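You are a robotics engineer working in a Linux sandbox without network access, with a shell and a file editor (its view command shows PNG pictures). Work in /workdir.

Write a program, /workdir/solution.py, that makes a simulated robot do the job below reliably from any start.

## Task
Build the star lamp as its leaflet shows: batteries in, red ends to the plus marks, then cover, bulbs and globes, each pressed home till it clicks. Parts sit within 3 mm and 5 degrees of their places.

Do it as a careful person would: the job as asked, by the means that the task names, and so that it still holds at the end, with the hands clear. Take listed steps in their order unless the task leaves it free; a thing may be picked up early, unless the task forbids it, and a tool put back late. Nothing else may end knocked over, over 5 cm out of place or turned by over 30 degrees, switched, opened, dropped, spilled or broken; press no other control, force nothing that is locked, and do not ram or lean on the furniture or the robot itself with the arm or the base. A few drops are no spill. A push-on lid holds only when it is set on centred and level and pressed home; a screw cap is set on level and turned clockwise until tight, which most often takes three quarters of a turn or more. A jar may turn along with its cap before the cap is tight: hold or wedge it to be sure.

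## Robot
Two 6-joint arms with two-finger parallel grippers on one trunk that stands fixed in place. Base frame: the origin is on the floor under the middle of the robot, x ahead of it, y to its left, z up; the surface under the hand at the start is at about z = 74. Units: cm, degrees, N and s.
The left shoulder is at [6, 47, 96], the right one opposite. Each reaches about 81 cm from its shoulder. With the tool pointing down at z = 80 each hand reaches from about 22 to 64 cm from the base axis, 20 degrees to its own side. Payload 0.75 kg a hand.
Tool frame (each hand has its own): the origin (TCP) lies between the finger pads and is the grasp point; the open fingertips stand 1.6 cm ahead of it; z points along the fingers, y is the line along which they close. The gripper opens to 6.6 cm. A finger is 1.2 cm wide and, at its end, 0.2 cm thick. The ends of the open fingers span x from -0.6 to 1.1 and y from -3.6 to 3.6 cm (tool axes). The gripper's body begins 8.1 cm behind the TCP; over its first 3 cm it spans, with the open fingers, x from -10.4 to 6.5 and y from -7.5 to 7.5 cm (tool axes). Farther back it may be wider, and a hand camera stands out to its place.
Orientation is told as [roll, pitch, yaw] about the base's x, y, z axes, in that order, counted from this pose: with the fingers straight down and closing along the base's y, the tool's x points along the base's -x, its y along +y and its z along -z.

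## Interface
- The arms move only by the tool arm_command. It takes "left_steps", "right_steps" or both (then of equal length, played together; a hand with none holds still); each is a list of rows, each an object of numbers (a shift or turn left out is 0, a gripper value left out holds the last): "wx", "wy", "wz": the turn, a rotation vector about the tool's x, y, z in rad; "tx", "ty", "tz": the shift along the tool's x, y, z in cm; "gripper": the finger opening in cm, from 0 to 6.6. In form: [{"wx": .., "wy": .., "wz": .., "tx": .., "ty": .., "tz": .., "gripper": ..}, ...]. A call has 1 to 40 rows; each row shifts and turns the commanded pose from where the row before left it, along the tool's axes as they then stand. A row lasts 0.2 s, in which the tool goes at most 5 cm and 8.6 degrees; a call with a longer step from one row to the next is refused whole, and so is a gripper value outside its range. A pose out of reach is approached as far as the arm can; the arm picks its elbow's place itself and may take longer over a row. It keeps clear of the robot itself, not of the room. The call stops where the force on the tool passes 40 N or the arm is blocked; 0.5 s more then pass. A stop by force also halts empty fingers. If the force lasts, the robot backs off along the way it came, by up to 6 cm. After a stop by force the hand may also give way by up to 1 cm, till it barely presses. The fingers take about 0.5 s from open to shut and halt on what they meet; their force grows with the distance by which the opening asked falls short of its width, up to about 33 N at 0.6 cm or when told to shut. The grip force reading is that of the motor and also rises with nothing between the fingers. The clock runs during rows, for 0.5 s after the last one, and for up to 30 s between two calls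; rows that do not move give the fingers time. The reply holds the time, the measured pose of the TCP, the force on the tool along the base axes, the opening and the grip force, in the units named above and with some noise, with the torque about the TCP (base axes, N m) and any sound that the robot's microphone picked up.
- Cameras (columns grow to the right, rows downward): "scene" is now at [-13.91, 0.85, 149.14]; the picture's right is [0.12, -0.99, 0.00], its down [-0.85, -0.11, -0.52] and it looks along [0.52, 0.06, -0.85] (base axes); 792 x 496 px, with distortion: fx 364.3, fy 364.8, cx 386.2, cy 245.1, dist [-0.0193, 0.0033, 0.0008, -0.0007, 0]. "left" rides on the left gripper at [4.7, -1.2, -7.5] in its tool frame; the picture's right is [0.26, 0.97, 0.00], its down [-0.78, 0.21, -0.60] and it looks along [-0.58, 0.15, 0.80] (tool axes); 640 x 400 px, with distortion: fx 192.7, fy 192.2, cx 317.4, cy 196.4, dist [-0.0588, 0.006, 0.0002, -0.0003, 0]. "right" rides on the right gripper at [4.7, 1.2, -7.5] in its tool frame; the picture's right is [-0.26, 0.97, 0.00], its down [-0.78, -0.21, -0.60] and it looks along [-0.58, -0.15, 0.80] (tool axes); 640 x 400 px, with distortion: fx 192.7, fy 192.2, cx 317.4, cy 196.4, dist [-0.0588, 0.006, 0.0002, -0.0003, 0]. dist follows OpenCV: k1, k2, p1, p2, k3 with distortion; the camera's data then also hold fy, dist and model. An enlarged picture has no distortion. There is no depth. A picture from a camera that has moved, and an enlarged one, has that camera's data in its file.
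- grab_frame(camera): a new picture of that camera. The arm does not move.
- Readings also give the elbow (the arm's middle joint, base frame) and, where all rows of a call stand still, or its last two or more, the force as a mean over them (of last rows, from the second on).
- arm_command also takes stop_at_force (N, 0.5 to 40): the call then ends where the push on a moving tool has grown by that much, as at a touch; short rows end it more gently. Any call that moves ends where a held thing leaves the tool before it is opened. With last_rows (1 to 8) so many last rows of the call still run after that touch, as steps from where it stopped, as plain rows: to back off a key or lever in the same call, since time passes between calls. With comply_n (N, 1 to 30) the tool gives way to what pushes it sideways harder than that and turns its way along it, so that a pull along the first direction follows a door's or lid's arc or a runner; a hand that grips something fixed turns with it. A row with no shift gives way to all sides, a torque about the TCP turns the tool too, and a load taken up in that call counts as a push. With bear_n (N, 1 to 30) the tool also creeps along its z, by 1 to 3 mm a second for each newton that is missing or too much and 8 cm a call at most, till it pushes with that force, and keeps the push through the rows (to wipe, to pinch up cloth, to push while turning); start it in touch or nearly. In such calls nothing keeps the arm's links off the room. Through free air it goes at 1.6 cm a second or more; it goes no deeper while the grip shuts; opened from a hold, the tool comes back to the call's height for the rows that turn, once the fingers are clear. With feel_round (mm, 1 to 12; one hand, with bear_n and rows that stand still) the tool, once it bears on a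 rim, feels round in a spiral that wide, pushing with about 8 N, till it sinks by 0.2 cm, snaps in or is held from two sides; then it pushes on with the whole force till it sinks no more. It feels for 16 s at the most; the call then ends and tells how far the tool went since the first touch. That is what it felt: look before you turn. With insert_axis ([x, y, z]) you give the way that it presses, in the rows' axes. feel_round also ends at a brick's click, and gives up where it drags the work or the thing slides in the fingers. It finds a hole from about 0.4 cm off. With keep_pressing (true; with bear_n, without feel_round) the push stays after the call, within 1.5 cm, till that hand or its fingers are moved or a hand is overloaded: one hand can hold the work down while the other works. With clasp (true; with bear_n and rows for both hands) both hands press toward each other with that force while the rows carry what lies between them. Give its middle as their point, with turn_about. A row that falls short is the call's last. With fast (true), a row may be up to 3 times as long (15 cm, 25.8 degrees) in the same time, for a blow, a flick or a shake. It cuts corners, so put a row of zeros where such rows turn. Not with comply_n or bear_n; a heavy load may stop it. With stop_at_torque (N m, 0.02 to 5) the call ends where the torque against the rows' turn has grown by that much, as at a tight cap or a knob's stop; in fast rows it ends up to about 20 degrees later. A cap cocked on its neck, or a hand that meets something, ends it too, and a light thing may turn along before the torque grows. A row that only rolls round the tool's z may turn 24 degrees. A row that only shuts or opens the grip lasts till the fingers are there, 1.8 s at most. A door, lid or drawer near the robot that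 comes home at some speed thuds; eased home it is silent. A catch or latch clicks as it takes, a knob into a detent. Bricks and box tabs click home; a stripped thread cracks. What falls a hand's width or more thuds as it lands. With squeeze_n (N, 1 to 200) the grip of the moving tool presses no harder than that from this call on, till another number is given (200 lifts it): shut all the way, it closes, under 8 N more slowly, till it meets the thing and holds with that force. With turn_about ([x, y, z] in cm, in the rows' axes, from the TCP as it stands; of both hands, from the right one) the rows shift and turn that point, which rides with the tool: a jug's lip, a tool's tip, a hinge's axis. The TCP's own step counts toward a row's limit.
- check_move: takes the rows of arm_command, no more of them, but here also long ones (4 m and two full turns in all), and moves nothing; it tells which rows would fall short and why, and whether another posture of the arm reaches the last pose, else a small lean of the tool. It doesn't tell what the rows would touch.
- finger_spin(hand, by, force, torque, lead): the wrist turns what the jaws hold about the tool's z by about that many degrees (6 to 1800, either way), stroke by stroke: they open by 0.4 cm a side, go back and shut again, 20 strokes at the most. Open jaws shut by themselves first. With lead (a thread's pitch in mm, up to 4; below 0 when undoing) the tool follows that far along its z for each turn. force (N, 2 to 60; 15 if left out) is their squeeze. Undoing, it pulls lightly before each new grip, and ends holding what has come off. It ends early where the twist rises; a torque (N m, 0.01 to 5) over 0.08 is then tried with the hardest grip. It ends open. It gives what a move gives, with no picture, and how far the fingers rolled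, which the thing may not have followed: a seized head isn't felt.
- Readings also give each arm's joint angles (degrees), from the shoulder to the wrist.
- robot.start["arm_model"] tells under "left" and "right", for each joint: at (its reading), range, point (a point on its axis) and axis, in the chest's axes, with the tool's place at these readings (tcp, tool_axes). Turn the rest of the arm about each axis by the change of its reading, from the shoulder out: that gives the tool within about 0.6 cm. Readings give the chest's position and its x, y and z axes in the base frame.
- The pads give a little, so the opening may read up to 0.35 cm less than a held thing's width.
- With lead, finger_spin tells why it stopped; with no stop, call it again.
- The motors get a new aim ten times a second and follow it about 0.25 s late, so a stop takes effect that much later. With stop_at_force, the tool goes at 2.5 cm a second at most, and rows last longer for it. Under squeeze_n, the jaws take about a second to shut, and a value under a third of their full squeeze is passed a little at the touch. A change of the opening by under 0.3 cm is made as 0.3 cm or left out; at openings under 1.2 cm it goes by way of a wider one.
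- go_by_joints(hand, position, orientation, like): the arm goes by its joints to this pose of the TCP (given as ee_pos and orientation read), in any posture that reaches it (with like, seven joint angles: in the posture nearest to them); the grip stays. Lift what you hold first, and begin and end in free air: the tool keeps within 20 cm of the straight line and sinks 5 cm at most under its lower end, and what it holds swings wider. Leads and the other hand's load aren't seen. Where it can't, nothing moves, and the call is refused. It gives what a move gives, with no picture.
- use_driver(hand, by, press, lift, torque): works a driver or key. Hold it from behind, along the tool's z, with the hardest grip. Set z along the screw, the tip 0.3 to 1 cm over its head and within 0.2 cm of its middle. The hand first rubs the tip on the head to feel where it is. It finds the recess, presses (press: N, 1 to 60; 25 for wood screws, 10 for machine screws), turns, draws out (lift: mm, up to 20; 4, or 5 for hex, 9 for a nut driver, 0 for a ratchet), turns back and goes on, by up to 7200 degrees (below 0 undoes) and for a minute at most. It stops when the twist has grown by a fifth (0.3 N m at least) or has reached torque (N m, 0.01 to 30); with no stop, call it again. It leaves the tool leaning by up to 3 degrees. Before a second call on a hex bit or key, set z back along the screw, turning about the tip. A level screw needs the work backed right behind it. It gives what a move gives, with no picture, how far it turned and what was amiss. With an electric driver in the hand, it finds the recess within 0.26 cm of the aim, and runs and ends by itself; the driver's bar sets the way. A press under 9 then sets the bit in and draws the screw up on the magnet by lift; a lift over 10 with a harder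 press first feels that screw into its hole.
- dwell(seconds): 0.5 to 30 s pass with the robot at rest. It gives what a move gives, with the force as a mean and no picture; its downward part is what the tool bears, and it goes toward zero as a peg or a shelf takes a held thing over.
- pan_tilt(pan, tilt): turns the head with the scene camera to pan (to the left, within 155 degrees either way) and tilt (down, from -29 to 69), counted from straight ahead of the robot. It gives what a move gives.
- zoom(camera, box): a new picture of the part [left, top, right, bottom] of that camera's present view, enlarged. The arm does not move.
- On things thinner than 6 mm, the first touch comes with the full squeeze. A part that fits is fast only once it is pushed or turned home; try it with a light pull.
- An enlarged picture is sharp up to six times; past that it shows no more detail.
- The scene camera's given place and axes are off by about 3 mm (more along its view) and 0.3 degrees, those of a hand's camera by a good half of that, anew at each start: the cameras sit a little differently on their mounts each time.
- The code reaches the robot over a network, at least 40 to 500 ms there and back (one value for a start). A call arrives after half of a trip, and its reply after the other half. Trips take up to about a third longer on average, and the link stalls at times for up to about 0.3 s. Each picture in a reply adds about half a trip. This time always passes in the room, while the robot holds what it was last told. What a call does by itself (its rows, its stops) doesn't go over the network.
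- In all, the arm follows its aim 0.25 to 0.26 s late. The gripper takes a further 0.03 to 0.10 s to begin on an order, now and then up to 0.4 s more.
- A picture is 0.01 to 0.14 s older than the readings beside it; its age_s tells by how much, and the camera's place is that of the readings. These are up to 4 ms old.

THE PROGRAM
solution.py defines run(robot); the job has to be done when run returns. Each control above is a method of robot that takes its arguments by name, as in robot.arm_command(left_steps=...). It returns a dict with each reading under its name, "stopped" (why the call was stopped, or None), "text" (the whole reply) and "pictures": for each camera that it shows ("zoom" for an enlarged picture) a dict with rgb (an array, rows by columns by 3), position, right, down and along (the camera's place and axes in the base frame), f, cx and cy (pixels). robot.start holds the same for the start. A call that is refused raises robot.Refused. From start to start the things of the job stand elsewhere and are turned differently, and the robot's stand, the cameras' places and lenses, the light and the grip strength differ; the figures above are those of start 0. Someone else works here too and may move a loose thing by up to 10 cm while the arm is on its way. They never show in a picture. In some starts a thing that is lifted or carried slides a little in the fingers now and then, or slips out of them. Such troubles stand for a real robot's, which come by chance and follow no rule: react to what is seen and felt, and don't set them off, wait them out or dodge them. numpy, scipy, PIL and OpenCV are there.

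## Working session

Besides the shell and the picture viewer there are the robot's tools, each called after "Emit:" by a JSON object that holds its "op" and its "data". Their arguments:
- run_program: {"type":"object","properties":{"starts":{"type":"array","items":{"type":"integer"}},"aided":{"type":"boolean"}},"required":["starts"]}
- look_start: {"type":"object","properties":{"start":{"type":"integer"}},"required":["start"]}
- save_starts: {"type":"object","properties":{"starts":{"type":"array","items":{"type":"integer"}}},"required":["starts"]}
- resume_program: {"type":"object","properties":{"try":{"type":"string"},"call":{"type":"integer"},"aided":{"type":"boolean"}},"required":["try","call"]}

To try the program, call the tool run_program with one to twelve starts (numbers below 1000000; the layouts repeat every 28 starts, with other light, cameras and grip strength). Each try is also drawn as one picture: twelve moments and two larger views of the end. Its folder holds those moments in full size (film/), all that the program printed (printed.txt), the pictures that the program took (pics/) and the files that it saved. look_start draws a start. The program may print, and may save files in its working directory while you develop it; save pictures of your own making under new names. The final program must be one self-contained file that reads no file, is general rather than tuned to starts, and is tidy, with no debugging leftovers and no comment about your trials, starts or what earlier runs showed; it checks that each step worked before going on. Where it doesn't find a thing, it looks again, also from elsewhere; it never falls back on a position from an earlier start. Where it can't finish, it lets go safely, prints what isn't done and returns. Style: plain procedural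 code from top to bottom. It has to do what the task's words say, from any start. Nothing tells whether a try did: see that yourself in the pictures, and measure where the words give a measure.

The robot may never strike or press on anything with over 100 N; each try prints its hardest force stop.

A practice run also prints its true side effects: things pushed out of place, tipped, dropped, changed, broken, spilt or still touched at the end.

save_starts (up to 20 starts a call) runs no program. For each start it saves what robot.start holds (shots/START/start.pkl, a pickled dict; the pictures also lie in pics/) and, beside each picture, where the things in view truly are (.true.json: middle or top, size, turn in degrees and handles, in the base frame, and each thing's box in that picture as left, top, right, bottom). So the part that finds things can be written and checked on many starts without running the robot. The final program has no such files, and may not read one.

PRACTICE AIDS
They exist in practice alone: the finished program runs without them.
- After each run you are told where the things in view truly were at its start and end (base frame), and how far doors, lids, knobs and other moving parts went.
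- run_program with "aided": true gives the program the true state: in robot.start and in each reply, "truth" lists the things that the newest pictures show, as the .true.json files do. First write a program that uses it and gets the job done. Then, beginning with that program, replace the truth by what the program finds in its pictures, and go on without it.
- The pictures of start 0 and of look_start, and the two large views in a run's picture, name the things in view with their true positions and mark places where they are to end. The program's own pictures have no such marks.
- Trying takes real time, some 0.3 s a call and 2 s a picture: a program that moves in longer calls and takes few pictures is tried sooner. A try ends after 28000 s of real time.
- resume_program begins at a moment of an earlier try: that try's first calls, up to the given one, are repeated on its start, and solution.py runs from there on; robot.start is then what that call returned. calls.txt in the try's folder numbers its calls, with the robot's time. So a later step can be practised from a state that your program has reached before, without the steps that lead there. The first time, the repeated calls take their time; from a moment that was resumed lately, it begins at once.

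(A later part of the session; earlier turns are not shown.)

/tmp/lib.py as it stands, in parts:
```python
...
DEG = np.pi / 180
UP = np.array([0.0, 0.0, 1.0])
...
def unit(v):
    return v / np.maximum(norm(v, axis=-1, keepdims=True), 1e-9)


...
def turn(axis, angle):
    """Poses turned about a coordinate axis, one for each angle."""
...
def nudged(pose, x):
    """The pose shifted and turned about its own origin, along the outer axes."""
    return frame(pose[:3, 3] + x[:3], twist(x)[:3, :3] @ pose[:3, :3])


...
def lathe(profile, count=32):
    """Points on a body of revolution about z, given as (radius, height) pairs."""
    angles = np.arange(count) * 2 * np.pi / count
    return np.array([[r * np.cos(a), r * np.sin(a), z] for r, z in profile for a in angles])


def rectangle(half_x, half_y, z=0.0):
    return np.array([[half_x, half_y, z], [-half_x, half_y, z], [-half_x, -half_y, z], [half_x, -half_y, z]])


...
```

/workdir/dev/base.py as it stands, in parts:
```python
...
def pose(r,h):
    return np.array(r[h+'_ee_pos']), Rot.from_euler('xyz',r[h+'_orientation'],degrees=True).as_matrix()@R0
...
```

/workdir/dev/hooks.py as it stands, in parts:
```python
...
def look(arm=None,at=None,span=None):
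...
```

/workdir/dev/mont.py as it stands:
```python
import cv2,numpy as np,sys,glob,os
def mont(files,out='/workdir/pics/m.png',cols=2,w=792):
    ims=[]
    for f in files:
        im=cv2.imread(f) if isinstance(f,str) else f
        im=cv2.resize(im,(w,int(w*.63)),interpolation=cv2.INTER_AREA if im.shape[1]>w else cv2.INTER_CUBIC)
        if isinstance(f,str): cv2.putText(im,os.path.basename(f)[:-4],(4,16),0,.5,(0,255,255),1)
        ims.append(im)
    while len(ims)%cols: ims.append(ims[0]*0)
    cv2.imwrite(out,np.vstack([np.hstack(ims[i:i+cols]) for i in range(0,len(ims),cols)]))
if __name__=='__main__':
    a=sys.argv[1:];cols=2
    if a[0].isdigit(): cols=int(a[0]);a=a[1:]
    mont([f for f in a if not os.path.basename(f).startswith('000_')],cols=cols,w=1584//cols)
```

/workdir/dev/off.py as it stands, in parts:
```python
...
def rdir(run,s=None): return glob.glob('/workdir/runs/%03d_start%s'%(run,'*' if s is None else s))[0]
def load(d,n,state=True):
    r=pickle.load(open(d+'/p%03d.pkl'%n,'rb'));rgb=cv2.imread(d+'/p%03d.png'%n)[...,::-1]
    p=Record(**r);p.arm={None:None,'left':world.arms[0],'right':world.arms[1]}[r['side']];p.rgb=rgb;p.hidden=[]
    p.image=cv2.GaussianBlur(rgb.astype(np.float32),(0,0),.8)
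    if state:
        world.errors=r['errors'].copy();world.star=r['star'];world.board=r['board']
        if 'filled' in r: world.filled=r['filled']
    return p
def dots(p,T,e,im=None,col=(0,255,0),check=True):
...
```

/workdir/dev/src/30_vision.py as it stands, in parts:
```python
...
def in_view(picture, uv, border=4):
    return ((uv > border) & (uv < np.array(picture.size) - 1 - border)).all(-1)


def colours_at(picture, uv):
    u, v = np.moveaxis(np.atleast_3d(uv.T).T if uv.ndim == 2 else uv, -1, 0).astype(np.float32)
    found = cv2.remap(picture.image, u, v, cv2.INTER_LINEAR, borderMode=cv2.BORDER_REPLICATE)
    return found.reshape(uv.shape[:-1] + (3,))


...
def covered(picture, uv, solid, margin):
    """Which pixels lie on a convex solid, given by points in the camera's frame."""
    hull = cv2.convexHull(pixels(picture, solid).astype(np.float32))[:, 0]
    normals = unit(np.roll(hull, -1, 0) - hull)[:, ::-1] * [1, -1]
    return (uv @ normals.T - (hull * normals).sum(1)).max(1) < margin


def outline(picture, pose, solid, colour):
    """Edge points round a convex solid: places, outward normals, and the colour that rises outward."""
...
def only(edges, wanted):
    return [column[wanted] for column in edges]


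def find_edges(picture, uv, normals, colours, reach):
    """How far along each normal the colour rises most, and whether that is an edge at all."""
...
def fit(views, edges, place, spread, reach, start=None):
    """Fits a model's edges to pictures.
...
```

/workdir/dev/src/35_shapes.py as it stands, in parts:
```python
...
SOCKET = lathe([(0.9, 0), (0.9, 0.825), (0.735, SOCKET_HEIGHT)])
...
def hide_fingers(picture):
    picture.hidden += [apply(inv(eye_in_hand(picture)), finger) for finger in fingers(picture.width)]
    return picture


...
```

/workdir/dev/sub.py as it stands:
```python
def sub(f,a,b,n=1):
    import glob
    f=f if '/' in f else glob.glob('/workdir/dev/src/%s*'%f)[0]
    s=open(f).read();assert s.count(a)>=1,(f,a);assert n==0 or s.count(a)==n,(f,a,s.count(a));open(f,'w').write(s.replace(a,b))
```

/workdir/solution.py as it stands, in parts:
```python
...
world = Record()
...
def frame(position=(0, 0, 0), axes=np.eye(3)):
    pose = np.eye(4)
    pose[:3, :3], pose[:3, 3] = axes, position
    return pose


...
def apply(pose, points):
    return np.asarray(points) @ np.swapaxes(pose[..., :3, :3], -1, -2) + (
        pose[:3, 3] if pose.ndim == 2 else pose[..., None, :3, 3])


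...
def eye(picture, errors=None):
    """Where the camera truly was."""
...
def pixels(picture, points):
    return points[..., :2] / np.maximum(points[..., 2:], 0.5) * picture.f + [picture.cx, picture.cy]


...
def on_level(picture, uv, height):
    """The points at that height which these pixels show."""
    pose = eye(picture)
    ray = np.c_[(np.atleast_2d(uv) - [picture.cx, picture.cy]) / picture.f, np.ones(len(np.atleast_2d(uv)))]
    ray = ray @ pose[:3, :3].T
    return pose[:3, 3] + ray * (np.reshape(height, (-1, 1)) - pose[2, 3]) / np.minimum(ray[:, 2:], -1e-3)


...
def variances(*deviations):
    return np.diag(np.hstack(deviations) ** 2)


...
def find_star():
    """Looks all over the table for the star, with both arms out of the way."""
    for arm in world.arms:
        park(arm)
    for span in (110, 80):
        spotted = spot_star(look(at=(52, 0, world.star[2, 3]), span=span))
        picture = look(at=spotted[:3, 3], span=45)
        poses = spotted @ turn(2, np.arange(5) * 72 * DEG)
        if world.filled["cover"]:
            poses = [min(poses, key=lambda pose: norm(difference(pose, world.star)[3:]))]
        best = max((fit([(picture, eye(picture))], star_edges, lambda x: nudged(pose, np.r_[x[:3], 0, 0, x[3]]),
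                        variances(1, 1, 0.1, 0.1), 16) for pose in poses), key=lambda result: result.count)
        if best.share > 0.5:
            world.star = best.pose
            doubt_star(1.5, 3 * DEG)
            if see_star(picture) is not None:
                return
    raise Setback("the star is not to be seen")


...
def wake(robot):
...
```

View /workdir/pics/m.png

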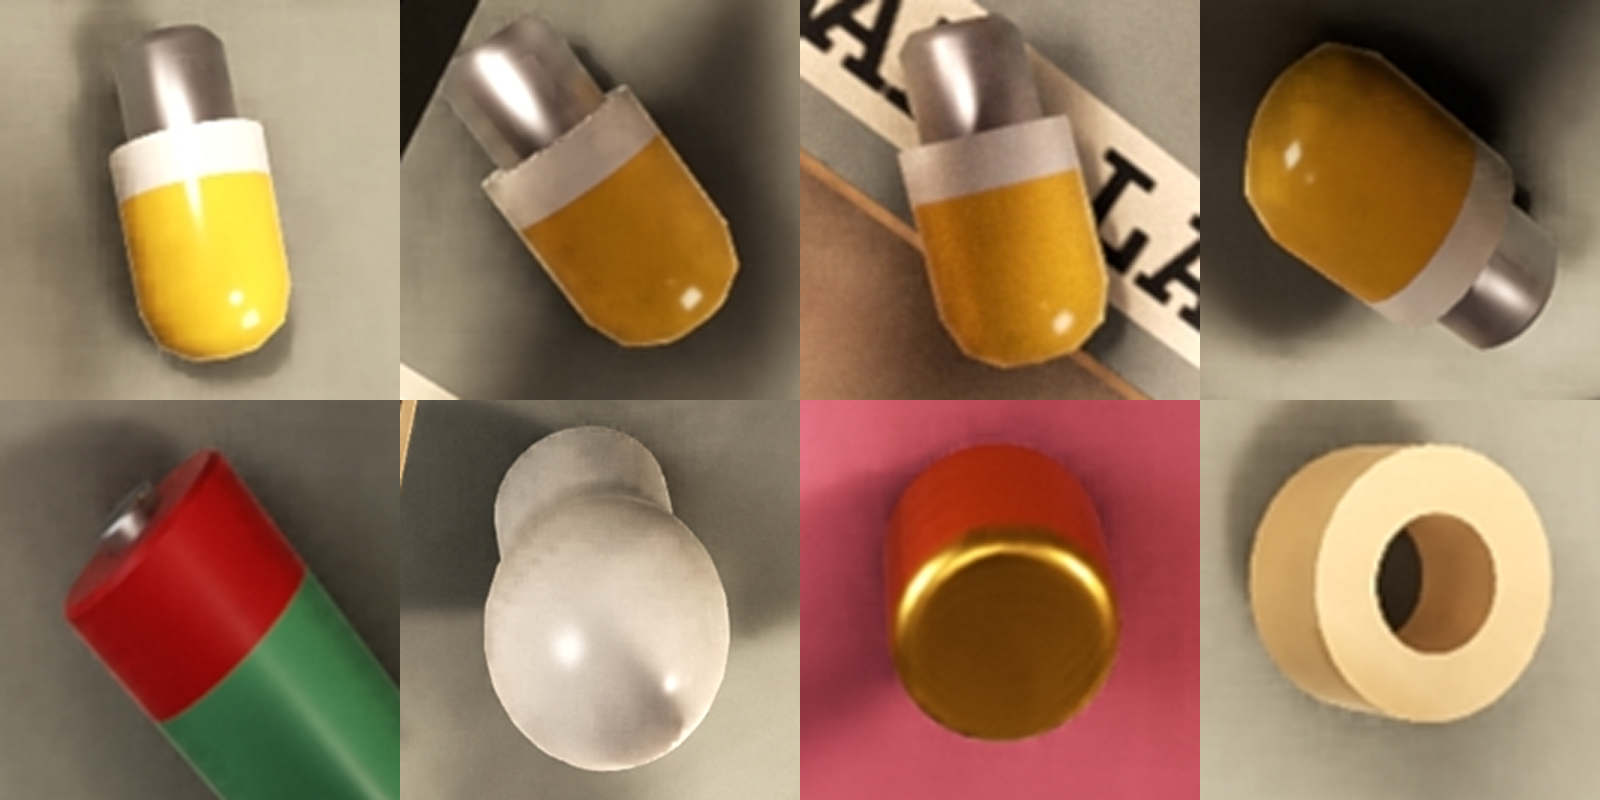

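```bash
cd /workdir; cat > /tmp/e.py <<'E'
import sys;sys.path.insert(0,'dev')
from sub import sub
sub('60','''variances(1, 1, 0.1, 0.1), 16) for pose in poses), key=lambda result: result.count)
        if best.share > 0.5:
            world.star = best.pose
''','''variances(1, 1, 1, 0.1), 16) for pose in poses), key=lambda result: result.count)
        if best.share > 0.5:
            middle = pixels(picture, apply(inv(eye(picture)), best.pose[:3, 3]))
            world.star = frame(on_level(picture, middle, world.star[2, 3])[0], best.pose[:3, :3])
''')
E
python /tmp/e.py
cat > /tmp/t.py <<'E'
def fitted_parts(): return []
def run(robot):
    wake(robot);find_star()
    for y in(-24,24):
        for x in(33,62): look(at=(x,y,75),span=60)
E
cat dev/src/[12356]*.py dev/hooks.py /tmp/t.py > solution.py
```

```text
(no output)
```

Emit:
{"op": "run_program", "data": {"starts": [0,1,3,4,5,7,8,11,13,14,15,16]}}

```text
start 0: the program ran to its end; ended at 10 s after 10 calls; force stops 0; side effects: none; picture: runs/022_start0/film.png
truly, at the start (base frame, cm): marquee star middle [56.1, 0.0, 76.7], turned -90.0 degrees; green battery middle [33.1, -19.8, 74.7], turned -155.0 degrees; green battery middle [40.9, -12.5, 75.6], turned -15.0 degrees; battery cover middle [43.4, -36.2, 75.9], turned -90.0 degrees; amber bulb middle [49.0, 16.0, 75.6], turned 15.0 degrees; amber bulb middle [37.7, 18.8, 74.6], turned -147.0 degrees; amber bulb middle [41.5, 18.6, 75.5], turned 67.0 degrees; amber bulb middle [50.3, 31.9, 75.5], turned -14.0 degrees; amber bulb middle [44.1, 37.3, 75.5], turned -96.0 degrees; white globe middle [54.8, 32.2, 76.7], turned 39.0 degrees; white globe middle [64.9, 33.2, 76.7], turned 54.0 degrees; white globe middle [61.5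, -15.8, 76.7], turned -32.0 degrees; white globe middle [68.7, -24.0, 76.7], turned -53.0 degrees; white globe middle [70.3, -32.2, 76.7], turned 75.0 degrees; star lamp board middle [56.2, 0.0, 74.9], turned -90.0 degrees
truly, at the end (base frame, cm): marquee star middle [56.1, 0.0, 76.7], turned -90.0 degrees; green battery middle [33.1, -19.8, 74.7], turned -155.0 degrees; green battery middle [40.9, -12.5, 75.6], turned -15.0 degrees; battery cover middle [43.4, -36.2, 75.9], turned -90.0 degrees; amber bulb middle [49.0, 16.0, 75.6], turned 15.0 degrees; amber bulb middle [37.7, 18.8, 74.6], turned -147.0 degrees; amber bulb middle [41.5, 18.6, 75.5], turned 67.0 degrees; amber bulb middle [50.3, 31.9, 75.5], turned -14.0 degrees; amber bulb middle [44.1, 37.3, 75.5], turned -96.0 degrees; white globe middle [54.8, 32.2, 76.7], turned 39.0 degrees; white globe middle [64.9, 33.2, 76.7], turned 54.0 degrees; white globe middle [61.5, -15.8, 76.7], turned -32.0 degrees; white globe middle [68.7, -24.0, 76.7], turned -53.0 degrees; white globe middle [70.3, -32.2, 76.7], turned 75.0 degrees

start 1: the program ran to its end; ended at 11 s after 10 calls; force stops 0; side effects: none; picture: runs/022_start1/film.png
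truly, at the start (base frame, cm): marquee star middle [56.1, 0.0, 76.7], turned -90.0 degrees; green battery middle [40.0, -14.0, 75.6], turned 83.0 degrees; green battery middle [22.9, -8.4, 74.7], turned 10.0 degrees; battery cover middle [49.2, -31.9, 75.9], turned -132.0 degrees; amber bulb middle [35.1, 19.5, 74.6], turned -119.0 degrees; amber bulb middle [40.0, 32.5, 75.5], turned -27.0 degrees; amber bulb middle [42.5, 20.0, 75.5], turned 122.0 degrees; amber bulb middle [49.8, 35.2, 75.5], turned -33.0 degrees; amber bulb middle [50.8, 29.5, 75.5], turned -20.0 degrees; white globe middle [56.8, 23.8, 76.7], turned 163.0 degrees; white globe middle [68.1, 24.0, 76.7], turned -37.0 degrees; white globe middle [56.1, -23.5, 76.7], turned -172.0 degrees; white globe middle [70.6, -29.0, 76.7], turned -170.0 degrees; white globe middle [64.1, -35.8, 76.7], turned 28.0 degrees; star lamp board middle [56.2, 0.0, 74.9], turned -90.0 degrees
truly, at the end (base frame, cm): marquee star middle [56.1, 0.0, 76.7], turned -90.0 degrees; green battery middle [40.0, -14.0, 75.6], turned 83.0 degrees; green battery middle [22.9, -8.4, 74.7], turned 10.0 degrees; battery cover middle [49.2, -31.9, 75.9], turned -132.0 degrees; amber bulb middle [35.1, 19.5, 74.6], turned -119.0 degrees; amber bulb middle [40.0, 32.5, 75.5], turned -27.0 degrees; amber bulb middle [42.5, 20.0, 75.5], turned 122.0 degrees; amber bulb middle [49.8, 35.2, 75.5], turned -33.0 degrees; amber bulb middle [50.8, 29.5, 75.5], turned -20.0 degrees; white globe middle [56.8, 23.8, 76.7], turned 163.0 degrees; white globe middle [68.1, 24.0, 76.7], turned -37.0 degrees; white globe middle [56.1, -23.5, 76.7], turned -172.0 degrees; white globe middle [70.6, -29.0, 76.7], turned -170.0 degrees; white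 globe middle [64.1, -35.8, 76.7], turned 28.0 degrees

start 3: the program ran to its end; ended at 10 s after 10 calls; force stops 0; side effects: none; picture: runs/022_start3/film.png
truly, at the start (base frame, cm): marquee star middle [56.1, 0.0, 76.7], turned -90.0 degrees; green battery middle [51.1, -35.0, 75.6], turned 67.0 degrees; green battery middle [42.1, -16.2, 75.6], turned -91.0 degrees; battery cover middle [43.3, -27.2, 75.9], turned 9.0 degrees; amber bulb middle [38.1, -14.9, 74.6], turned -101.0 degrees; amber bulb middle [43.1, 19.2, 75.5], turned -70.0 degrees; amber bulb middle [48.0, 16.1, 75.5], turned -29.0 degrees; amber bulb middle [42.0, 33.2, 75.5], turned 3.0 degrees; amber bulb middle [40.5, 29.4, 75.5], turned -54.0 degrees; white globe middle [58.8, 26.8, 76.7], turned 104.0 degrees; white globe middle [59.6, 32.3, 76.7], turned 36.0 degrees; white globe middle [68.3, -15.1, 76.7], turned 90.0 degrees; white globe middle [71.3, -25.7, 76.7], turned 150.0 degrees; white globe middle [55.5, -28.9, 76.7], turned 1.0 degrees; star lamp board middle [56.2, 0.0, 74.9], turned -90.0 degrees
truly, at the end (base frame, cm): marquee star middle [56.1, 0.0, 76.7], turned -90.0 degrees; green battery middle [51.1, -35.0, 75.6], turned 67.0 degrees; green battery middle [42.1, -16.2, 75.6], turned -91.0 degrees; battery cover middle [43.3, -27.2, 75.9], turned 9.0 degrees; amber bulb middle [38.1, -14.9, 74.6], turned -101.0 degrees; amber bulb middle [43.1, 19.2, 75.5], turned -70.0 degrees; amber bulb middle [48.0, 16.1, 75.5], turned -29.0 degrees; amber bulb middle [42.0, 33.2, 75.5], turned 3.0 degrees; amber bulb middle [40.5, 29.4, 75.5], turned -54.0 degrees; white globe middle [58.8, 26.8, 76.7], turned 104.0 degrees; white globe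 middle [59.6, 32.3, 76.7], turned 36.0 degrees; white globe middle [68.3, -15.1, 76.7], turned 90.0 degrees; white globe middle [71.3, -25.7, 76.7], turned 150.0 degrees; white globe middle [55.5, -28.9, 76.7], turned 1.0 degrees

start 4: the program ran to its end; ended at 10 s after 10 calls; force stops 0; side effects: none; picture: runs/022_start4/film.png
truly, at the start (base frame, cm): marquee star middle [56.1, 0.0, 76.7], turned -90.0 degrees; green battery middle [29.9, -20.6, 74.7], turned 0.0 degrees; green battery middle [26.3, -0.1, 74.7], turned 46.0 degrees; battery cover middle [48.7, -30.8, 75.9], turned -99.0 degrees; amber bulb middle [43.7, 30.7, 75.5], turned 55.0 degrees; amber bulb middle [47.9, 36.6, 75.5], turned -11.0 degrees; amber bulb middle [43.7, 24.9, 75.5], turned -158.0 degrees; amber bulb middle [42.3, 27.7, 75.5], turned 7.0 degrees; amber bulb middle [50.7, 29.2, 75.5], turned -35.0 degrees; white globe middle [56.7, 33.5, 76.7], turned 58.0 degrees; white globe middle [55.8, 21.9, 76.7], turned -145.0 degrees; white globe middle [67.3, -31.4, 76.7], turned 31.0 degrees; white globe middle [60.3, -32.7, 76.7], turned -35.0 degrees; white globe middle [56.8, -24.1, 76.7], turned -124.0 degrees; star lamp board middle [56.2, 0.0, 74.9], turned -90.0 degrees
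truly, at the end (base frame, cm): marquee star middle [56.1, 0.0, 76.7], turned -90.0 degrees; green battery middle [29.9, -20.6, 74.7], turned 0.0 degrees; green battery middle [26.3, -0.1, 74.7], turned 46.0 degrees; battery cover middle [48.7, -30.8, 75.9], turned -99.0 degrees; amber bulb middle [43.7, 30.7, 75.5], turned 55.0 degrees; amber bulb middle [47.9, 36.6, 75.5], turned -11.0 degrees; amber bulb middle [43.7, 24.9, 75.5], turned -158.0 degrees; amber bulb middle [42.3, 27.7, 75.5], turned 7.0 degrees; amber bulb middle [50.7, 29.2, 75.5], turned -35.0 degrees; white globe middle [56.7, 33.5, 76.7], turned 58.0 degrees; white globe middle [55.8, 21.9, 76.7], turned -145.0 degrees; white globe middle [67.3, -31.4, 76.7], turned 31.0 degrees; white globe middle [60.3, -32.7, 76.7], turned -35.0 degrees; white globe middle [56.8, -24.1, 76.7], turned -124.0 degrees

start 5: the program ran to its end; ended at 12 s after 10 calls; force stops 0; side effects: none; picture: runs/022_start5/film.png
truly, at the start (base frame, cm): marquee star middle [61.1, -5.0, 76.7], turned -90.0 degrees; green battery middle [39.8, -29.7, 74.7], turned -75.0 degrees; green battery middle [36.4, -20.4, 74.7], turned -48.0 degrees; battery cover middle [50.4, -40.6, 75.9], turned -123.0 degrees; amber bulb middle [46.3, 20.3, 75.5], turned -7.0 degrees; amber bulb middle [53.4, 14.4, 75.5], turned 82.0 degrees; amber bulb middle [41.7, 13.4, 74.6], turned 171.0 degrees; amber bulb middle [48.7, 24.6, 75.5], turned -75.0 degrees; amber bulb middle [39.9, 32.6, 74.7], turned 162.0 degrees; white globe middle [57.8, 18.4, 76.7], turned -63.0 degrees; white globe middle [72.9, 18.0, 76.7], turned 3.0 degrees; white globe middle [65.0, -21.1, 76.7], turned 28.0 degrees; white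 globe middle [67.7, -33.7, 76.7], turned -23.0 degrees; white globe middle [62.9, -39.2, 76.7], turned -127.0 degrees
truly, at the end (base frame, cm): marquee star middle [61.1, -5.0, 76.7], turned -90.0 degrees; green battery middle [39.8, -29.7, 74.7], turned -75.0 degrees; green battery middle [36.4, -20.4, 74.7], turned -48.0 degrees; battery cover middle [50.4, -40.6, 75.9], turned -123.0 degrees; amber bulb middle [46.3, 20.3, 75.5], turned -7.0 degrees; amber bulb middle [53.4, 14.4, 75.5], turned 82.0 degrees; amber bulb middle [41.7, 13.4, 74.6], turned 171.0 degrees; amber bulb middle [48.7, 24.6, 75.5], turned -75.0 degrees; amber bulb middle [39.9, 32.6, 74.7], turned 162.0 degrees; white globe middle [57.8, 18.4, 76.7], turned -63.0 degrees; white globe middle [72.9, 18.0, 76.7], turned 3.0 degrees; white globe middle [65.0, -21.1, 76.7], turned 28.0 degrees; white globe middle [67.7, -33.7, 76.7], turned -23.0 degrees; white globe middle [62.9, -39.2, 76.7], turned -127.0 degrees

start 7: the program ran to its end; ended at 10 s after 10 calls; force stops 0; side effects: none; picture: runs/022_start7/film.png
truly, at the start (base frame, cm): marquee star middle [56.1, -5.0, 76.7], turned -90.0 degrees; green battery middle [31.8, -16.2, 74.7], turned -126.0 degrees; green battery middle [43.7, -32.3, 75.6], turned 125.0 degrees; battery cover middle [44.9, -41.8, 75.9], turned 153.0 degrees; amber bulb middle [30.7, 20.7, 74.7], turned 124.0 degrees; amber bulb middle [50.0, 33.4, 75.5], turned 44.0 degrees; amber bulb middle [32.9, 19.5, 74.6], turned -167.0 degrees; amber bulb middle [42.3, 14.8, 75.6], turned -17.0 degrees; amber bulb middle [30.0, 14.7, 74.6], turned 43.0 degrees; white globe middle [66.7, 16.9, 76.7], turned -67.0 degrees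; white globe middle [56.4, 19.7, 76.7], turned 88.0 degrees; white globe middle [63.7, -40.2, 76.7], turned 31.0 degrees; white globe middle [56.3, -38.9, 76.7], turned -3.0 degrees; white globe middle [72.0, -29.3, 76.7], turned -10.0 degrees; star lamp board middle [56.2, -5.0, 74.9], turned -90.0 degrees
truly, at the end (base frame, cm): marquee star middle [56.1, -5.0, 76.7], turned -90.0 degrees; green battery middle [31.8, -16.2, 74.7], turned -126.0 degrees; green battery middle [43.7, -32.3, 75.6], turned 125.0 degrees; battery cover middle [44.9, -41.8, 75.9], turned 153.0 degrees; amber bulb middle [30.7, 20.7, 74.7], turned 124.0 degrees; amber bulb middle [50.0, 33.4, 75.5], turned 44.0 degrees; amber bulb middle [32.9, 19.5, 74.6], turned -167.0 degrees; amber bulb middle [42.3, 14.8, 75.6], turned -17.0 degrees; amber bulb middle [30.0, 14.7, 74.6], turned 43.0 degrees; white globe middle [66.7, 16.9, 76.7], turned -67.0 degrees; white globe middle [56.4, 19.7, 76.7], turned 88.0 degrees; white globe middle [63.7, -40.2, 76.7], turned 31.0 degrees; white globe middle [56.3, -38.9, 76.7], turned -3.0 degrees; white globe middle [72.0, -29.3, 76.7], turned -10.0 degrees

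start 8: the program ran to its end; ended at 13 s after 10 calls; force stops 0; side effects: none; picture: runs/022_start8/film.png
truly, at the start (base frame, cm): marquee star middle [56.1, 0.0, 76.7], turned -90.0 degrees; green battery middle [25.3, -8.6, 74.7], turned 26.0 degrees; green battery middle [42.7, -36.8, 75.6], turned 177.0 degrees; battery cover middle [47.0, -26.3, 75.9], turned -171.0 degrees; amber bulb middle [48.5, -14.1, 75.5], turned -36.0 degrees; amber bulb middle [33.8, 17.1, 74.6], turned 31.0 degrees; amber bulb middle [41.7, 37.5, 75.5], turned -39.0 degrees; amber bulb middle [43.5, 33.3, 75.5], turned -40.0 degrees; amber bulb middle [29.2, 18.5, 74.6], turned -54.0 degrees; white globe middle [69.0, 28.8, 76.7], turned 128.0 degrees; white globe middle [62.0, 30.4, 76.7], turned -72.0 degrees; white globe middle [58.3, -25.3, 76.7], turned -66.0 degrees; white globe middle [65.3, -19.7, 76.7], turned 162.0 degrees; white globe middle [62.2, -31.9, 76.7], turned -178.0 degrees; star lamp board middle [56.2, 0.0, 74.9], turned -90.0 degrees
truly, at the end (base frame, cm): marquee star middle [56.1, 0.0, 76.7], turned -90.0 degrees; green battery middle [25.3, -8.6, 74.7], turned 26.0 degrees; green battery middle [42.7, -36.8, 75.6], turned 177.0 degrees; battery cover middle [47.0, -26.3, 75.9], turned -171.0 degrees; amber bulb middle [48.5, -14.1, 75.5], turned -36.0 degrees; amber bulb middle [33.8, 17.1, 74.6], turned 31.0 degrees; amber bulb middle [41.7, 37.5, 75.5], turned -39.0 degrees; amber bulb middle [43.5, 33.3, 75.5], turned -40.0 degrees; amber bulb middle [29.2, 18.5, 74.6], turned -54.0 degrees; white globe middle [69.0, 28.8, 76.7], turned 128.0 degrees; white globe middle [62.0, 30.4, 76.7], turned -72.0 degrees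; white globe middle [58.3, -25.3, 76.7], turned -66.0 degrees; white globe middle [65.3, -19.7, 76.7], turned 162.0 degrees; white globe middle [62.2, -31.9, 76.7], turned -178.0 degrees

start 11: the program ran to its end; ended at 10 s after 10 calls; force stops 0; side effects: none; picture: runs/022_start11/film.png
truly, at the start (base frame, cm): marquee star middle [56.1, 0.0, 76.7], turned -90.0 degrees; green battery middle [44.6, -38.2, 75.6], turned -58.0 degrees; green battery middle [41.6, -15.5, 75.6], turned -102.0 degrees; battery cover middle [46.7, -29.0, 75.9], turned -90.0 degrees; amber bulb middle [49.7, 22.0, 75.5], turned 45.0 degrees; amber bulb middle [27.3, 16.9, 74.6], turned -19.0 degrees; amber bulb middle [46.3, 35.0, 75.5], turned 23.0 degrees; amber bulb middle [35.2, 23.2, 74.6], turned -1.0 degrees; amber bulb middle [50.3, 37.5, 75.5], turned 45.0 degrees; white globe middle [65.9, 24.6, 76.7], turned -110.0 degrees; white globe middle [52.8, 17.2, 76.7], turned 155.0 degrees; white globe middle [53.9, -26.7, 76.7], turned -150.0 degrees; white globe middle [57.1, -36.0, 76.7], turned -116.0 degrees; white globe middle [73.1, -25.4, 76.7], turned -153.0 degrees; star lamp board middle [56.2, 0.0, 74.9], turned -90.0 degrees
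truly, at the end (base frame, cm): marquee star middle [56.1, 0.0, 76.7], turned -90.0 degrees; green battery middle [44.6, -38.2, 75.6], turned -58.0 degrees; green battery middle [41.6, -15.5, 75.6], turned -102.0 degrees; battery cover middle [46.7, -29.0, 75.9], turned -90.0 degrees; amber bulb middle [49.7, 22.0, 75.5], turned 45.0 degrees; amber bulb middle [27.3, 16.9, 74.6], turned -19.0 degrees; amber bulb middle [46.3, 35.0, 75.5], turned 23.0 degrees; amber bulb middle [35.2, 23.2, 74.6], turned -1.0 degrees; amber bulb middle [50.3, 37.5, 75.5], turned 45.0 degrees; white globe middle [65.9, 24.6, 76.7], turned -110.0 degrees; white globe middle [52.8, 17.2, 76.7], turned 155.0 degrees; white globe middle [53.9, -26.7, 76.7], turned -150.0 degrees; white globe middle [57.1, -36.0, 76.7], turned -116.0 degrees; white globe middle [73.1, -25.4, 76.7], turned -153.0 degrees

start 13: the program ran to its end; ended at 10 s after 10 calls; force stops 0; side effects: none; picture: runs/022_start13/film.png
truly, at the start (base frame, cm): marquee star middle [56.1, 0.0, 76.7], turned -90.0 degrees; green battery middle [38.2, -16.5, 75.4], turned -180.0 degrees; green battery middle [46.3, -35.7, 75.6], turned -38.0 degrees; battery cover middle [50.9, -24.2, 75.9], turned -176.0 degrees; amber bulb middle [37.6, -8.0, 74.6], turned 83.0 degrees; amber bulb middle [46.4, 33.4, 75.5], turned -68.0 degrees; amber bulb middle [41.4, 36.1, 75.5], turned 70.0 degrees; amber bulb middle [43.0, 26.2, 75.5], turned 11.0 degrees; amber bulb middle [45.7, 20.7, 75.5], turned -118.0 degrees; white globe middle [51.3, 31.1, 76.7], turned -118.0 degrees; white globe middle [61.4, 35.6, 76.7], turned 12.0 degrees; white globe middle [68.4, -23.3, 76.7], turned 27.0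 degrees; white globe middle [61.0, -22.9, 76.7], turned 115.0 degrees; white globe middle [70.6, 9.8, 76.7], turned -82.0 degrees; star lamp board middle [56.2, 0.0, 74.9], turned -90.0 degrees
truly, at the end (base frame, cm): marquee star middle [56.1, 0.0, 76.7], turned -90.0 degrees; green battery middle [38.2, -16.5, 75.4], turned -180.0 degrees; green battery middle [46.3, -35.7, 75.6], turned -38.0 degrees; battery cover middle [50.9, -24.2, 75.9], turned -176.0 degrees; amber bulb middle [37.6, -8.0, 74.6], turned 83.0 degrees; amber bulb middle [46.4, 33.4, 75.5], turned -68.0 degrees; amber bulb middle [41.4, 36.1, 75.5], turned 70.0 degrees; amber bulb middle [43.0, 26.2, 75.5], turned 11.0 degrees; amber bulb middle [45.7, 20.7, 75.5], turned -118.0 degrees; white globe middle [51.3, 31.1, 76.7], turned -118.0 degrees; white globe middle [61.4, 35.6, 76.7], turned 12.0 degrees; white globe middle [68.4, -23.3, 76.7], turned 27.0 degrees; white globe middle [61.0, -22.9, 76.7], turned 115.0 degrees; white globe middle [70.6, 9.8, 76.7], turned -82.0 degrees

start 14: the program ran to its end; ended at 14 s after 10 calls; force stops 0; side effects: none; picture: runs/022_start14/film.png
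truly, at the start (base frame, cm): marquee star middle [56.1, 0.0, 76.7], turned -90.0 degrees; green battery middle [33.8, -19.5, 74.7], turned 2.0 degrees; green battery middle [47.2, -24.5, 75.6], turned -60.0 degrees; battery cover middle [50.8, -35.9, 75.9], turned -81.0 degrees; amber bulb middle [40.7, 27.1, 75.5], turned 64.0 degrees; amber bulb middle [40.2, 36.3, 75.5], turned -15.0 degrees; amber bulb middle [50.9, 22.8, 75.5], turned -1.0 degrees; amber bulb middle [46.5, 37.8, 75.5], turned 42.0 degrees; amber bulb middle [26.2, 21.9, 74.6], turned -162.0 degrees; white globe middle [56.9, 16.1, 76.7], turned 14.0 degrees; white globe middle [53.4, 34.9, 76.7], turned 57.0 degrees; white globe middle [64.5, -20.0, 76.7], turned 176.0 degrees; white globe middle [71.2, -24.3, 76.7], turned 100.0 degrees; white globe middle [67.7, -31.0, 76.7], turned 130.0 degrees; star lamp board middle [56.2, 0.0, 74.9], turned -90.0 degrees
truly, at the end (base frame, cm): marquee star middle [56.1, 0.0, 76.7], turned -90.0 degrees; green battery middle [33.8, -19.5, 74.7], turned 2.0 degrees; green battery middle [47.2, -24.5, 75.6], turned -60.0 degrees; battery cover middle [50.8, -35.9, 75.9], turned -81.0 degrees; amber bulb middle [40.7, 27.1, 75.5], turned 64.0 degrees; amber bulb middle [40.2, 36.3, 75.5], turned -15.0 degrees; amber bulb middle [50.9, 22.8, 75.5], turned -1.0 degrees; amber bulb middle [46.5, 37.8, 75.5], turned 42.0 degrees; amber bulb middle [26.2, 21.9, 74.6], turned -162.0 degrees; white globe middle [56.9, 16.1, 76.7], turned 14.0 degrees; white globe middle [53.4, 34.9, 76.7], turned 57.0 degrees; white globe middle [64.5, -20.0, 76.7], turned 176.0 degrees; white globe middle [71.2, -24.3, 76.7], turned 100.0 degrees; white globe middle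 [67.7, -31.0, 76.7], turned 130.0 degrees

start 15: the program ran to its end; ended at 14 s after 10 calls; force stops 0; side effects: none; picture: runs/022_start15/film.png
truly, at the start (base frame, cm): marquee star middle [61.1, -5.0, 76.7], turned -90.0 degrees; green battery middle [33.2, -19.9, 74.7], turned -2.0 degrees; green battery middle [47.2, -40.7, 75.6], turned -15.0 degrees; battery cover middle [44.8, -29.3, 75.9], turned -104.0 degrees; amber bulb middle [47.4, 27.0, 75.5], turned -148.0 degrees; amber bulb middle [33.6, 18.3, 74.6], turned -133.0 degrees; amber bulb middle [56.1, 33.1, 75.5], turned 73.0 degrees; amber bulb middle [41.6, 17.0, 74.6], turned -47.0 degrees; amber bulb middle [50.7, 26.8, 75.5], turned 43.0 degrees; white globe middle [64.5, 25.2, 76.7], turned -84.0 degrees; white globe middle [71.9, 21.2, 76.7], turned -150.0 degrees; white globe middle [76.7, -36.0, 76.7], turned -13.0 degrees; white globe middle [59.9, -38.5, 76.7], turned -137.0 degrees; white globe middle [69.2, -38.6, 76.7], turned 28.0 degrees; star lamp board middle [61.2, -5.0, 74.9], turned -90.0 degrees
truly, at the end (base frame, cm): marquee star middle [61.1, -5.0, 76.7], turned -90.0 degrees; green battery middle [33.2, -19.9, 74.7], turned -2.0 degrees; green battery middle [47.2, -40.7, 75.6], turned -15.0 degrees; battery cover middle [44.8, -29.3, 75.9], turned -104.0 degrees; amber bulb middle [47.4, 27.0, 75.5], turned -148.0 degrees; amber bulb middle [33.6, 18.3, 74.6], turned -133.0 degrees; amber bulb middle [56.1, 33.1, 75.5], turned 73.0 degrees; amber bulb middle [41.6, 17.0, 74.6], turned -47.0 degrees; amber bulb middle [50.7, 26.8, 75.5], turned 43.0 degrees; white globe middle [64.5, 25.2, 76.7], turned -84.0 degrees; white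 globe middle [71.9, 21.2, 76.7], turned -150.0 degrees; white globe middle [76.7, -36.0, 76.7], turned -13.0 degrees; white globe middle [59.9, -38.5, 76.7], turned -137.0 degrees; white globe middle [69.2, -38.6, 76.7], turned 28.0 degrees

start 16: the program ran to its end; ended at 11 s after 10 calls; force stops 0; side effects: none; picture: runs/022_start16/film.png
truly, at the start (base frame, cm): marquee star middle [56.1, -10.0, 76.7], turned -90.0 degrees; green battery middle [35.4, -21.8, 74.7], turned -41.0 degrees; green battery middle [50.2, -32.3, 75.6], turned -142.0 degrees; battery cover middle [44.5, -42.6, 75.9], turned 59.0 degrees; amber bulb middle [41.2, 11.9, 75.6], turned 163.0 degrees; amber bulb middle [38.1, 10.9, 74.6], turned -166.0 degrees; amber bulb middle [48.2, 6.1, 75.6], turned 72.0 degrees; amber bulb middle [50.6, 25.5, 75.5], turned -36.0 degrees; amber bulb middle [45.1, 21.0, 75.5], turned -90.0 degrees; white globe middle [65.2, 20.8, 76.7], turned 156.0 degrees; white globe middle [65.4, 5.9, 76.7], turned -105.0 degrees; white globe middle [66.1, -42.8, 76.7], turned 161.0 degrees; white globe middle [58.6, -42.2, 76.7], turned 33.0 degrees; white globe middle [68.8, -26.8, 76.7], turned -60.0 degrees; star lamp board middle [56.2, -10.0, 74.9], turned -90.0 degrees
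truly, at the end (base frame, cm): marquee star middle [56.1, -10.0, 76.7], turned -90.0 degrees; green battery middle [35.4, -21.8, 74.7], turned -41.0 degrees; green battery middle [50.2, -32.3, 75.6], turned -142.0 degrees; battery cover middle [44.5, -42.6, 75.9], turned 59.0 degrees; amber bulb middle [41.2, 11.9, 75.6], turned 163.0 degrees; amber bulb middle [38.1, 10.9, 74.6], turned -166.0 degrees; amber bulb middle [48.2, 6.1, 75.6], turned 72.0 degrees; amber bulb middle [50.6, 25.5, 75.5], turned -36.0 degrees; amber bulb middle [45.1, 21.0, 75.5], turned -90.0 degrees; white globe middle [65.2, 20.8, 76.7], turned 156.0 degrees; white globe middle [65.4, 5.9, 76.7], turned -105.0 degrees; white globe middle [66.1, -42.8, 76.7], turned 161.0 degrees; white globe middle [58.6, -42.2, 76.7], turned 33.0 degrees; white globe middle [68.8, -26.8, 76.7], turned -60.0 degrees
```

```bash
cd /workdir; cat > /tmp/e.py <<'E'
import sys;sys.path.insert(0,'dev')
from sub import sub
sub('30','''RED, GREEN, BLUE = np.eye(3)
GREY = np.ones(3) / 3
''','''# An edge is sought as a rise in a mix of channels: brightness in three colours, and hues, which shadows leave alone.
RED, GREEN, BLUE, REDDISH, GREENISH, BLUISH = np.eye(6)
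GREY, ANY = (RED + GREEN + BLUE) / 3, np.zeros(6)
''')
sub('30','''def on_level(''','''def channels(rgb):
    total = rgb.sum(-1, keepdims=True)
    return np.concatenate([rgb, 300 * (rgb - total / 3) / (total + 60)], -1)


def on_level(''')
sub('30','''    values = np.einsum("ijk,ik->ij", colours_at(picture, uv[:, None] + steps[:, None] * normals[:, None]), colours)
    rise, steps = values[:, 6:] - values[:, :-6], steps[3:-3]
''','''    values = channels(colours_at(picture, uv[:, None] + steps[:, None] * normals[:, None]))
    change, steps = values[:, 6:] - values[:, :-6], steps[3:-3]
    rise = np.where(colours.any(1)[:, None], np.einsum("ijk,ik->ij", change, colours), 0.7 * norm(change, axis=-1))
''')
sub('30','''def joined(edges):''','''def ring(picture, pose, radius, height, colour):
    """Edge points on the near half of a band round a body of revolution; the colour rises toward its +z."""
    points = lathe([(radius, height)], 24)
    points = points[(unit(inv(pose)[:3, 3] - points) * points)[:, :2].sum(1) > 0.12 * radius]
    planes = np.cross(apply(pose, points), np.cross(UP, points) @ pose[:3, :3].T)
    normals = unit(planes[:, :2]) * np.sign(planes @ pose[:3, 2])[:, None]
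    return points, normals, np.tile(colour, (len(points), 1))


def beside(picture, pose, edges, solid, margin=1):
    """The edge points that do not fall on that solid."""
    return only(edges, ~covered(picture, pixels(picture, apply(pose, edges[0])), apply(pose, solid), margin))


def joined(edges):''')
sub('35','''        uv = pixels(picture, apply(pose, edges[0]))
        edges = only(edges, ~covered(picture, uv, apply(pose, SOCKET + socket), 3))
''','''        edges = beside(picture, pose, edges, SOCKET + socket, 3)
''')
E
python /tmp/e.py
cat > /tmp/f.py <<'E'
exec(open('/workdir/dev/off.py').read())
from scipy.optimize import least_squares
import re,ast
def solids(kind,D):
    if kind=='bulb':
        r,zc,zb,rb,z1,r1,z2,r2,ch=D
        return dict(glass=lathe([(r,zb),(r,z1),(r1,z2),(r2,1.3)]),base=lathe([(rb-ch,-1.3),(rb,-1.3+ch),(rb,zb)]))
def mk(kind,D):
    if kind=='bulb':
        r,zc,zb,rb,z1,r1,z2,r2,ch=D;S=solids(kind,D)
        def e(p,T):
            g=outline(p,T,S['glass'],BLUISH);g[2][g[0][:,2]<zc]=ANY
            g=only(g,(g[0][:,2]>zb+.01)|~covered(p,pixels(p,apply(T,g[0])),apply(T,S['base']),1))
            return joined([g,ring(p,T,r,zc,-BLUISH),beside(p,T,outline(p,T,S['base'],ANY),S['glass'])])
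    if kind=='battery':
        r,z0,zc,z1=D;S=lathe([(r,z0),(r,z1)])
        def e(p,T):
            g=outline(p,T,S,REDDISH-GREENISH);g[2][g[0][:,2]>zc]*=-1
            return joined([g,ring(p,T,r,zc,REDDISH-GREENISH)])
    if kind=='globe':
        r,zc,rn=D;a=np.linspace(-.8,np.pi/2,20);S=lathe(list(zip(r*np.cos(a),zc+r*np.sin(a))),48);N=lathe([(rn,0),(rn,1)])
        def e(p,T): return joined([beside(p,T,outline(p,T,S,ANY),N),beside(p,T,outline(p,T,N,ANY),S)])
    if kind=='cover':
        hx,hy,t,rk,hk,b=D;S=np.vstack([rectangle(hx,hy),rectangle(hx,hy,-t)]);K=lathe([(rk,0),(rk,hk-b),(rk-b,hk)])
        def e(p,T): return joined([beside(p,T,outline(p,T,S,GREENISH-REDDISH),K),outline(p,T,K,BLUISH)])
    return e
D0=dict(bulb=[.65,-.05,-.4,.46,.75,.55,1.1,.25,.1],battery=[.7,-2.5,1.45,2.4],globe=[1.6,2.1,1.1],cover=[3.5,3,.2,.8,1.4,.12])
data={k:[] for k in D0}
for s in (6,9,10,12,19):
    d=rdir(21,s)
    for l in open(d+'/log.txt'):
        m=re.match(r'\s*\d+ (\w+) p (\d+) (.*)',l)
        if m: data[m[1]].append((d,int(m[2]),ast.literal_eval(m[3])))
fits={k:[] for k in D0};ims=[]
for k in D0:
  for d,n,t in data[k]:
    p=hide_fingers(load(d,n));c=np.array(t['centre']);best=None;e=mk(k,D0[k])
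    base={'bulb':turn(1,np.pi/2),'battery':turn(1,np.pi/2),'globe':frame((0,0,-1.85)),'cover':frame((0,0,-.4))}[k]
    off=world.star[:3,3]-np.array([[x['centre'][0]-1.2,x['centre'][1],77.6] for x in pickle.load(open(d+'/truth.pkl','rb')) if 'star' in x['name'] and 'marq' in x['name']])[0]
    for a in (range(0,360,90) if k!='globe' else [0]):
      for sh in ((0,0),(.4,0),(-.4,0),(0,.4),(0,-.4)):
        T=frame(c+off+[*sh,0])@turn(2,(t['yaw']+a)*DEG)@base
        r=fit([(p,eye(p))],e,lambda x:nudged(T,x),variances(1,1,.4,.05 if k!='cover' else .15,.05 if k!='cover' else .15,.15),25)
        if best is None or r.count>best.count: best=r
    print(k,d[-8:],n,best.count,'%.2f'%best.share,best.pose[:3,3]-c-off,best.x[3:]/DEG)
    if best.share>.5: fits[k].append((p,inv(eye(p))@best.pose))
pickle.dump({k:[(dict(vars(p),arm=None),T) for p,T in v] for k,v in fits.items()},open('/tmp/fits.pkl','wb'))
E
python /tmp/f.py
```

```text
bulb 1_start6 21 47 0.64 [ 0.75 -0.03  0.04] [ 0.24 -0.24  2.64]
bulb 1_start6 22 38 0.59 [ 0.87 -0.1  -0.06] [ 0.13 -0.12  1.77]
bulb 1_start9 21 48 0.67 [ 0.66 -0.03  0.41] [-0.18  0.19  0.37]
bulb 1_start9 22 41 0.73 [ 0.87 -0.06  0.  ] [ 0.24 -0.5   0.5 ]
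bulb _start10 21 44 0.68 [ 0.24 -0.03  0.13] [ 0.87 -0.21  0.59]
bulb _start10 22 48 0.67 [ 0.25 -0.04  0.07] [ 0.59 -0.19  1.78]
bulb _start12 21 47 0.64 [-0.07 -0.21  0.3 ] [-0.62 -1.08 -0.28]
bulb _start12 22 43 0.64 [-0.21 -0.22  0.05] [0.73 1.33 2.17]
bulb _start19 23 51 0.73 [0.68 0.12 0.07] [ 0.02 -0.08  4.09]
bulb _start19 24 41 0.67 [ 0.85 -0.03 -0.06] [ 0.25 -0.22  4.3 ]
battery 1_start6 17 63 0.69 [ 0.19 -0.01  0.19] [ 0.6  -0.4  -0.46]
battery 1_start9 17 56 0.62 [-0.16  0.17  0.17] [-0.06 -0.53  3.31]
battery _start10 17 0 0.00 [0. 0. 0.] [0. 0. 0.]
battery _start12 17 70 0.77 [ 0.65  0.21 -0.1 ] [0.51 0.12 0.4 ]
battery _start19 19 61 0.68 [-0.2   0.33  0.32] [ 0.17 -0.27  0.06]
globe 1_start6 19 76 0.90 [ 0.18  0.24 -1.7 ] [-1.25  3.42 -1.46]
globe 1_start6 20 74 0.77 [ 0.1   0.26 -1.69] [-0.5   4.68 -0.46]
globe 1_start9 19 73 0.87 [-0.37  0.22 -1.63] [-0.24  3.47 -0.02]
globe 1_start9 20 70 0.74 [-0.36  0.11 -1.72] [-0.27  4.06  0.18]
globe _start10 19 78 0.94 [ 0.16  0.35 -1.5 ] [-0.23  3.47 -1.47]
globe _start10 20 77 0.82 [ 0.15  0.32 -1.5 ] [-2.59  3.28 -0.08]
globe _start12 19 73 0.85 [ 0.41  0.25 -1.81] [-1.88  3.15  0.22]
globe _start12 20 72 0.78 [ 0.4   0.2  -1.86] [-2.2   3.09 -0.25]
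globe _start19 21 75 0.89 [-0.34  0.14 -2.07] [-1.24  3.67  0.68]
globe _start19 22 76 0.80 [-0.33  0.25 -2.09] [-2.14  3.5   0.95]
cover 1_start6 18 65 0.53 [ 0.3   0.25 -0.19] [-1.25  1.18 -0.77]
cover 1_start9 18 75 0.56 [-0.24  0.32 -0.21] [-0.6   1.42 -1.71]
cover _start10 18 65 0.59 [ 0.17 -0.2  -0.24] [ -0.27 -12.23   0.25]
cover _start12 18 76 0.60 [ 0.4  -0.25 -0.24] [-0.36 -4.79  1.02]
cover _start19 20 61 0.50 [-0.21  0.23 -0.54] [1.81 1.92 0.77]
```

```bash
cd /workdir; cat > /tmp/g.py <<'E'
src=open('/tmp/f.py').read();exec(src[:src.index('data={')])
F=pickle.load(open('/tmp/fits.pkl','rb'));ims=[]
free=dict(bulb=[1,2,3,4,5,6,7,8],battery=[1,2,3],globe=[1,2],cover=[1,2,3,4,5])
for k in D0:
    V=[(Record(**p),T) for p,T in F[k]];D=np.array(D0[k],float)
    def score(D,refit):
        global V;e=mk(k,D);tot=[];W=[]
        for p,T in V:
            if refit: T=fit([(p,np.eye(4))],e,lambda x:nudged(T,x),variances([.5]*3,[.02 if k=='globe' else .1]*3),6).pose
            W.append((p,T));m=e(p,T);uv=pixels(p,apply(T,m[0]));ok=in_view(p,uv)
            for s in p.hidden: ok&=~covered(p,uv,s,4)
            d,f=find_edges(p,uv[ok],m[1][ok],m[2][ok],5);tot.append(np.where(f,np.log1p((d/1.)**2),2.5).mean())
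        return np.mean(tot),W
    if k=='globe':
        for i,(p,T) in enumerate(V):
            up=inv(p.eye)[:3,2];x=unit(np.cross(up,[1,0,0]));c=apply(T,[0,0,2.1]);V[i]=(p,frame(c-2.1*up,np.c_[x,np.cross(up,x),up]))
    best,V=score(D,True)
    for st in (.08,.04,.04,.02,.02,.01):
        for i in free[k]:
            for sg in (1,-1):
                while True:
                    E=D.copy();E[i]+=sg*st;s,W=score(E,True)
                    if s<best-1e-4: best,D,V=s,E,W
                    else: break
    print(k,D,best)
    for p,T in V[:4]:
        im=dots(p,T,mk(k,D)(p,T));u=pixels(p,apply(T,[0,0,1.5*(k=='globe')])).astype(int);w=dict(bulb=75,battery=130,globe=125,cover=190)[k]
        im=cv2.copyMakeBorder(im,200,200,200,200,0);ims.append(cv2.resize(im[u[1]+200-w:u[1]+200+w,u[0]+200-w:u[0]+200+w],(350,350),interpolation=cv2.INTER_CUBIC))
cv2.imwrite('pics/m.png',np.vstack([np.hstack(ims[i:i+4]) for i in range(0,16,4)]))
E
time python /tmp/g.py
```

```text
bulb [ 0.65 -0.05 -0.48  0.46  0.85  0.55  1.1   0.25  0.1 ] 0.7262611433782595
battery [ 0.7  -2.36  1.52  2.38] 0.4414693429691662
globe [1.6  2.1  1.22] 0.15914032947708695
cover [3.5  3.   0.23 0.88 1.36 0.12] 0.2649836429523074
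real	0m8.624s
user	0m8.763s
sys	0m0.064s
```

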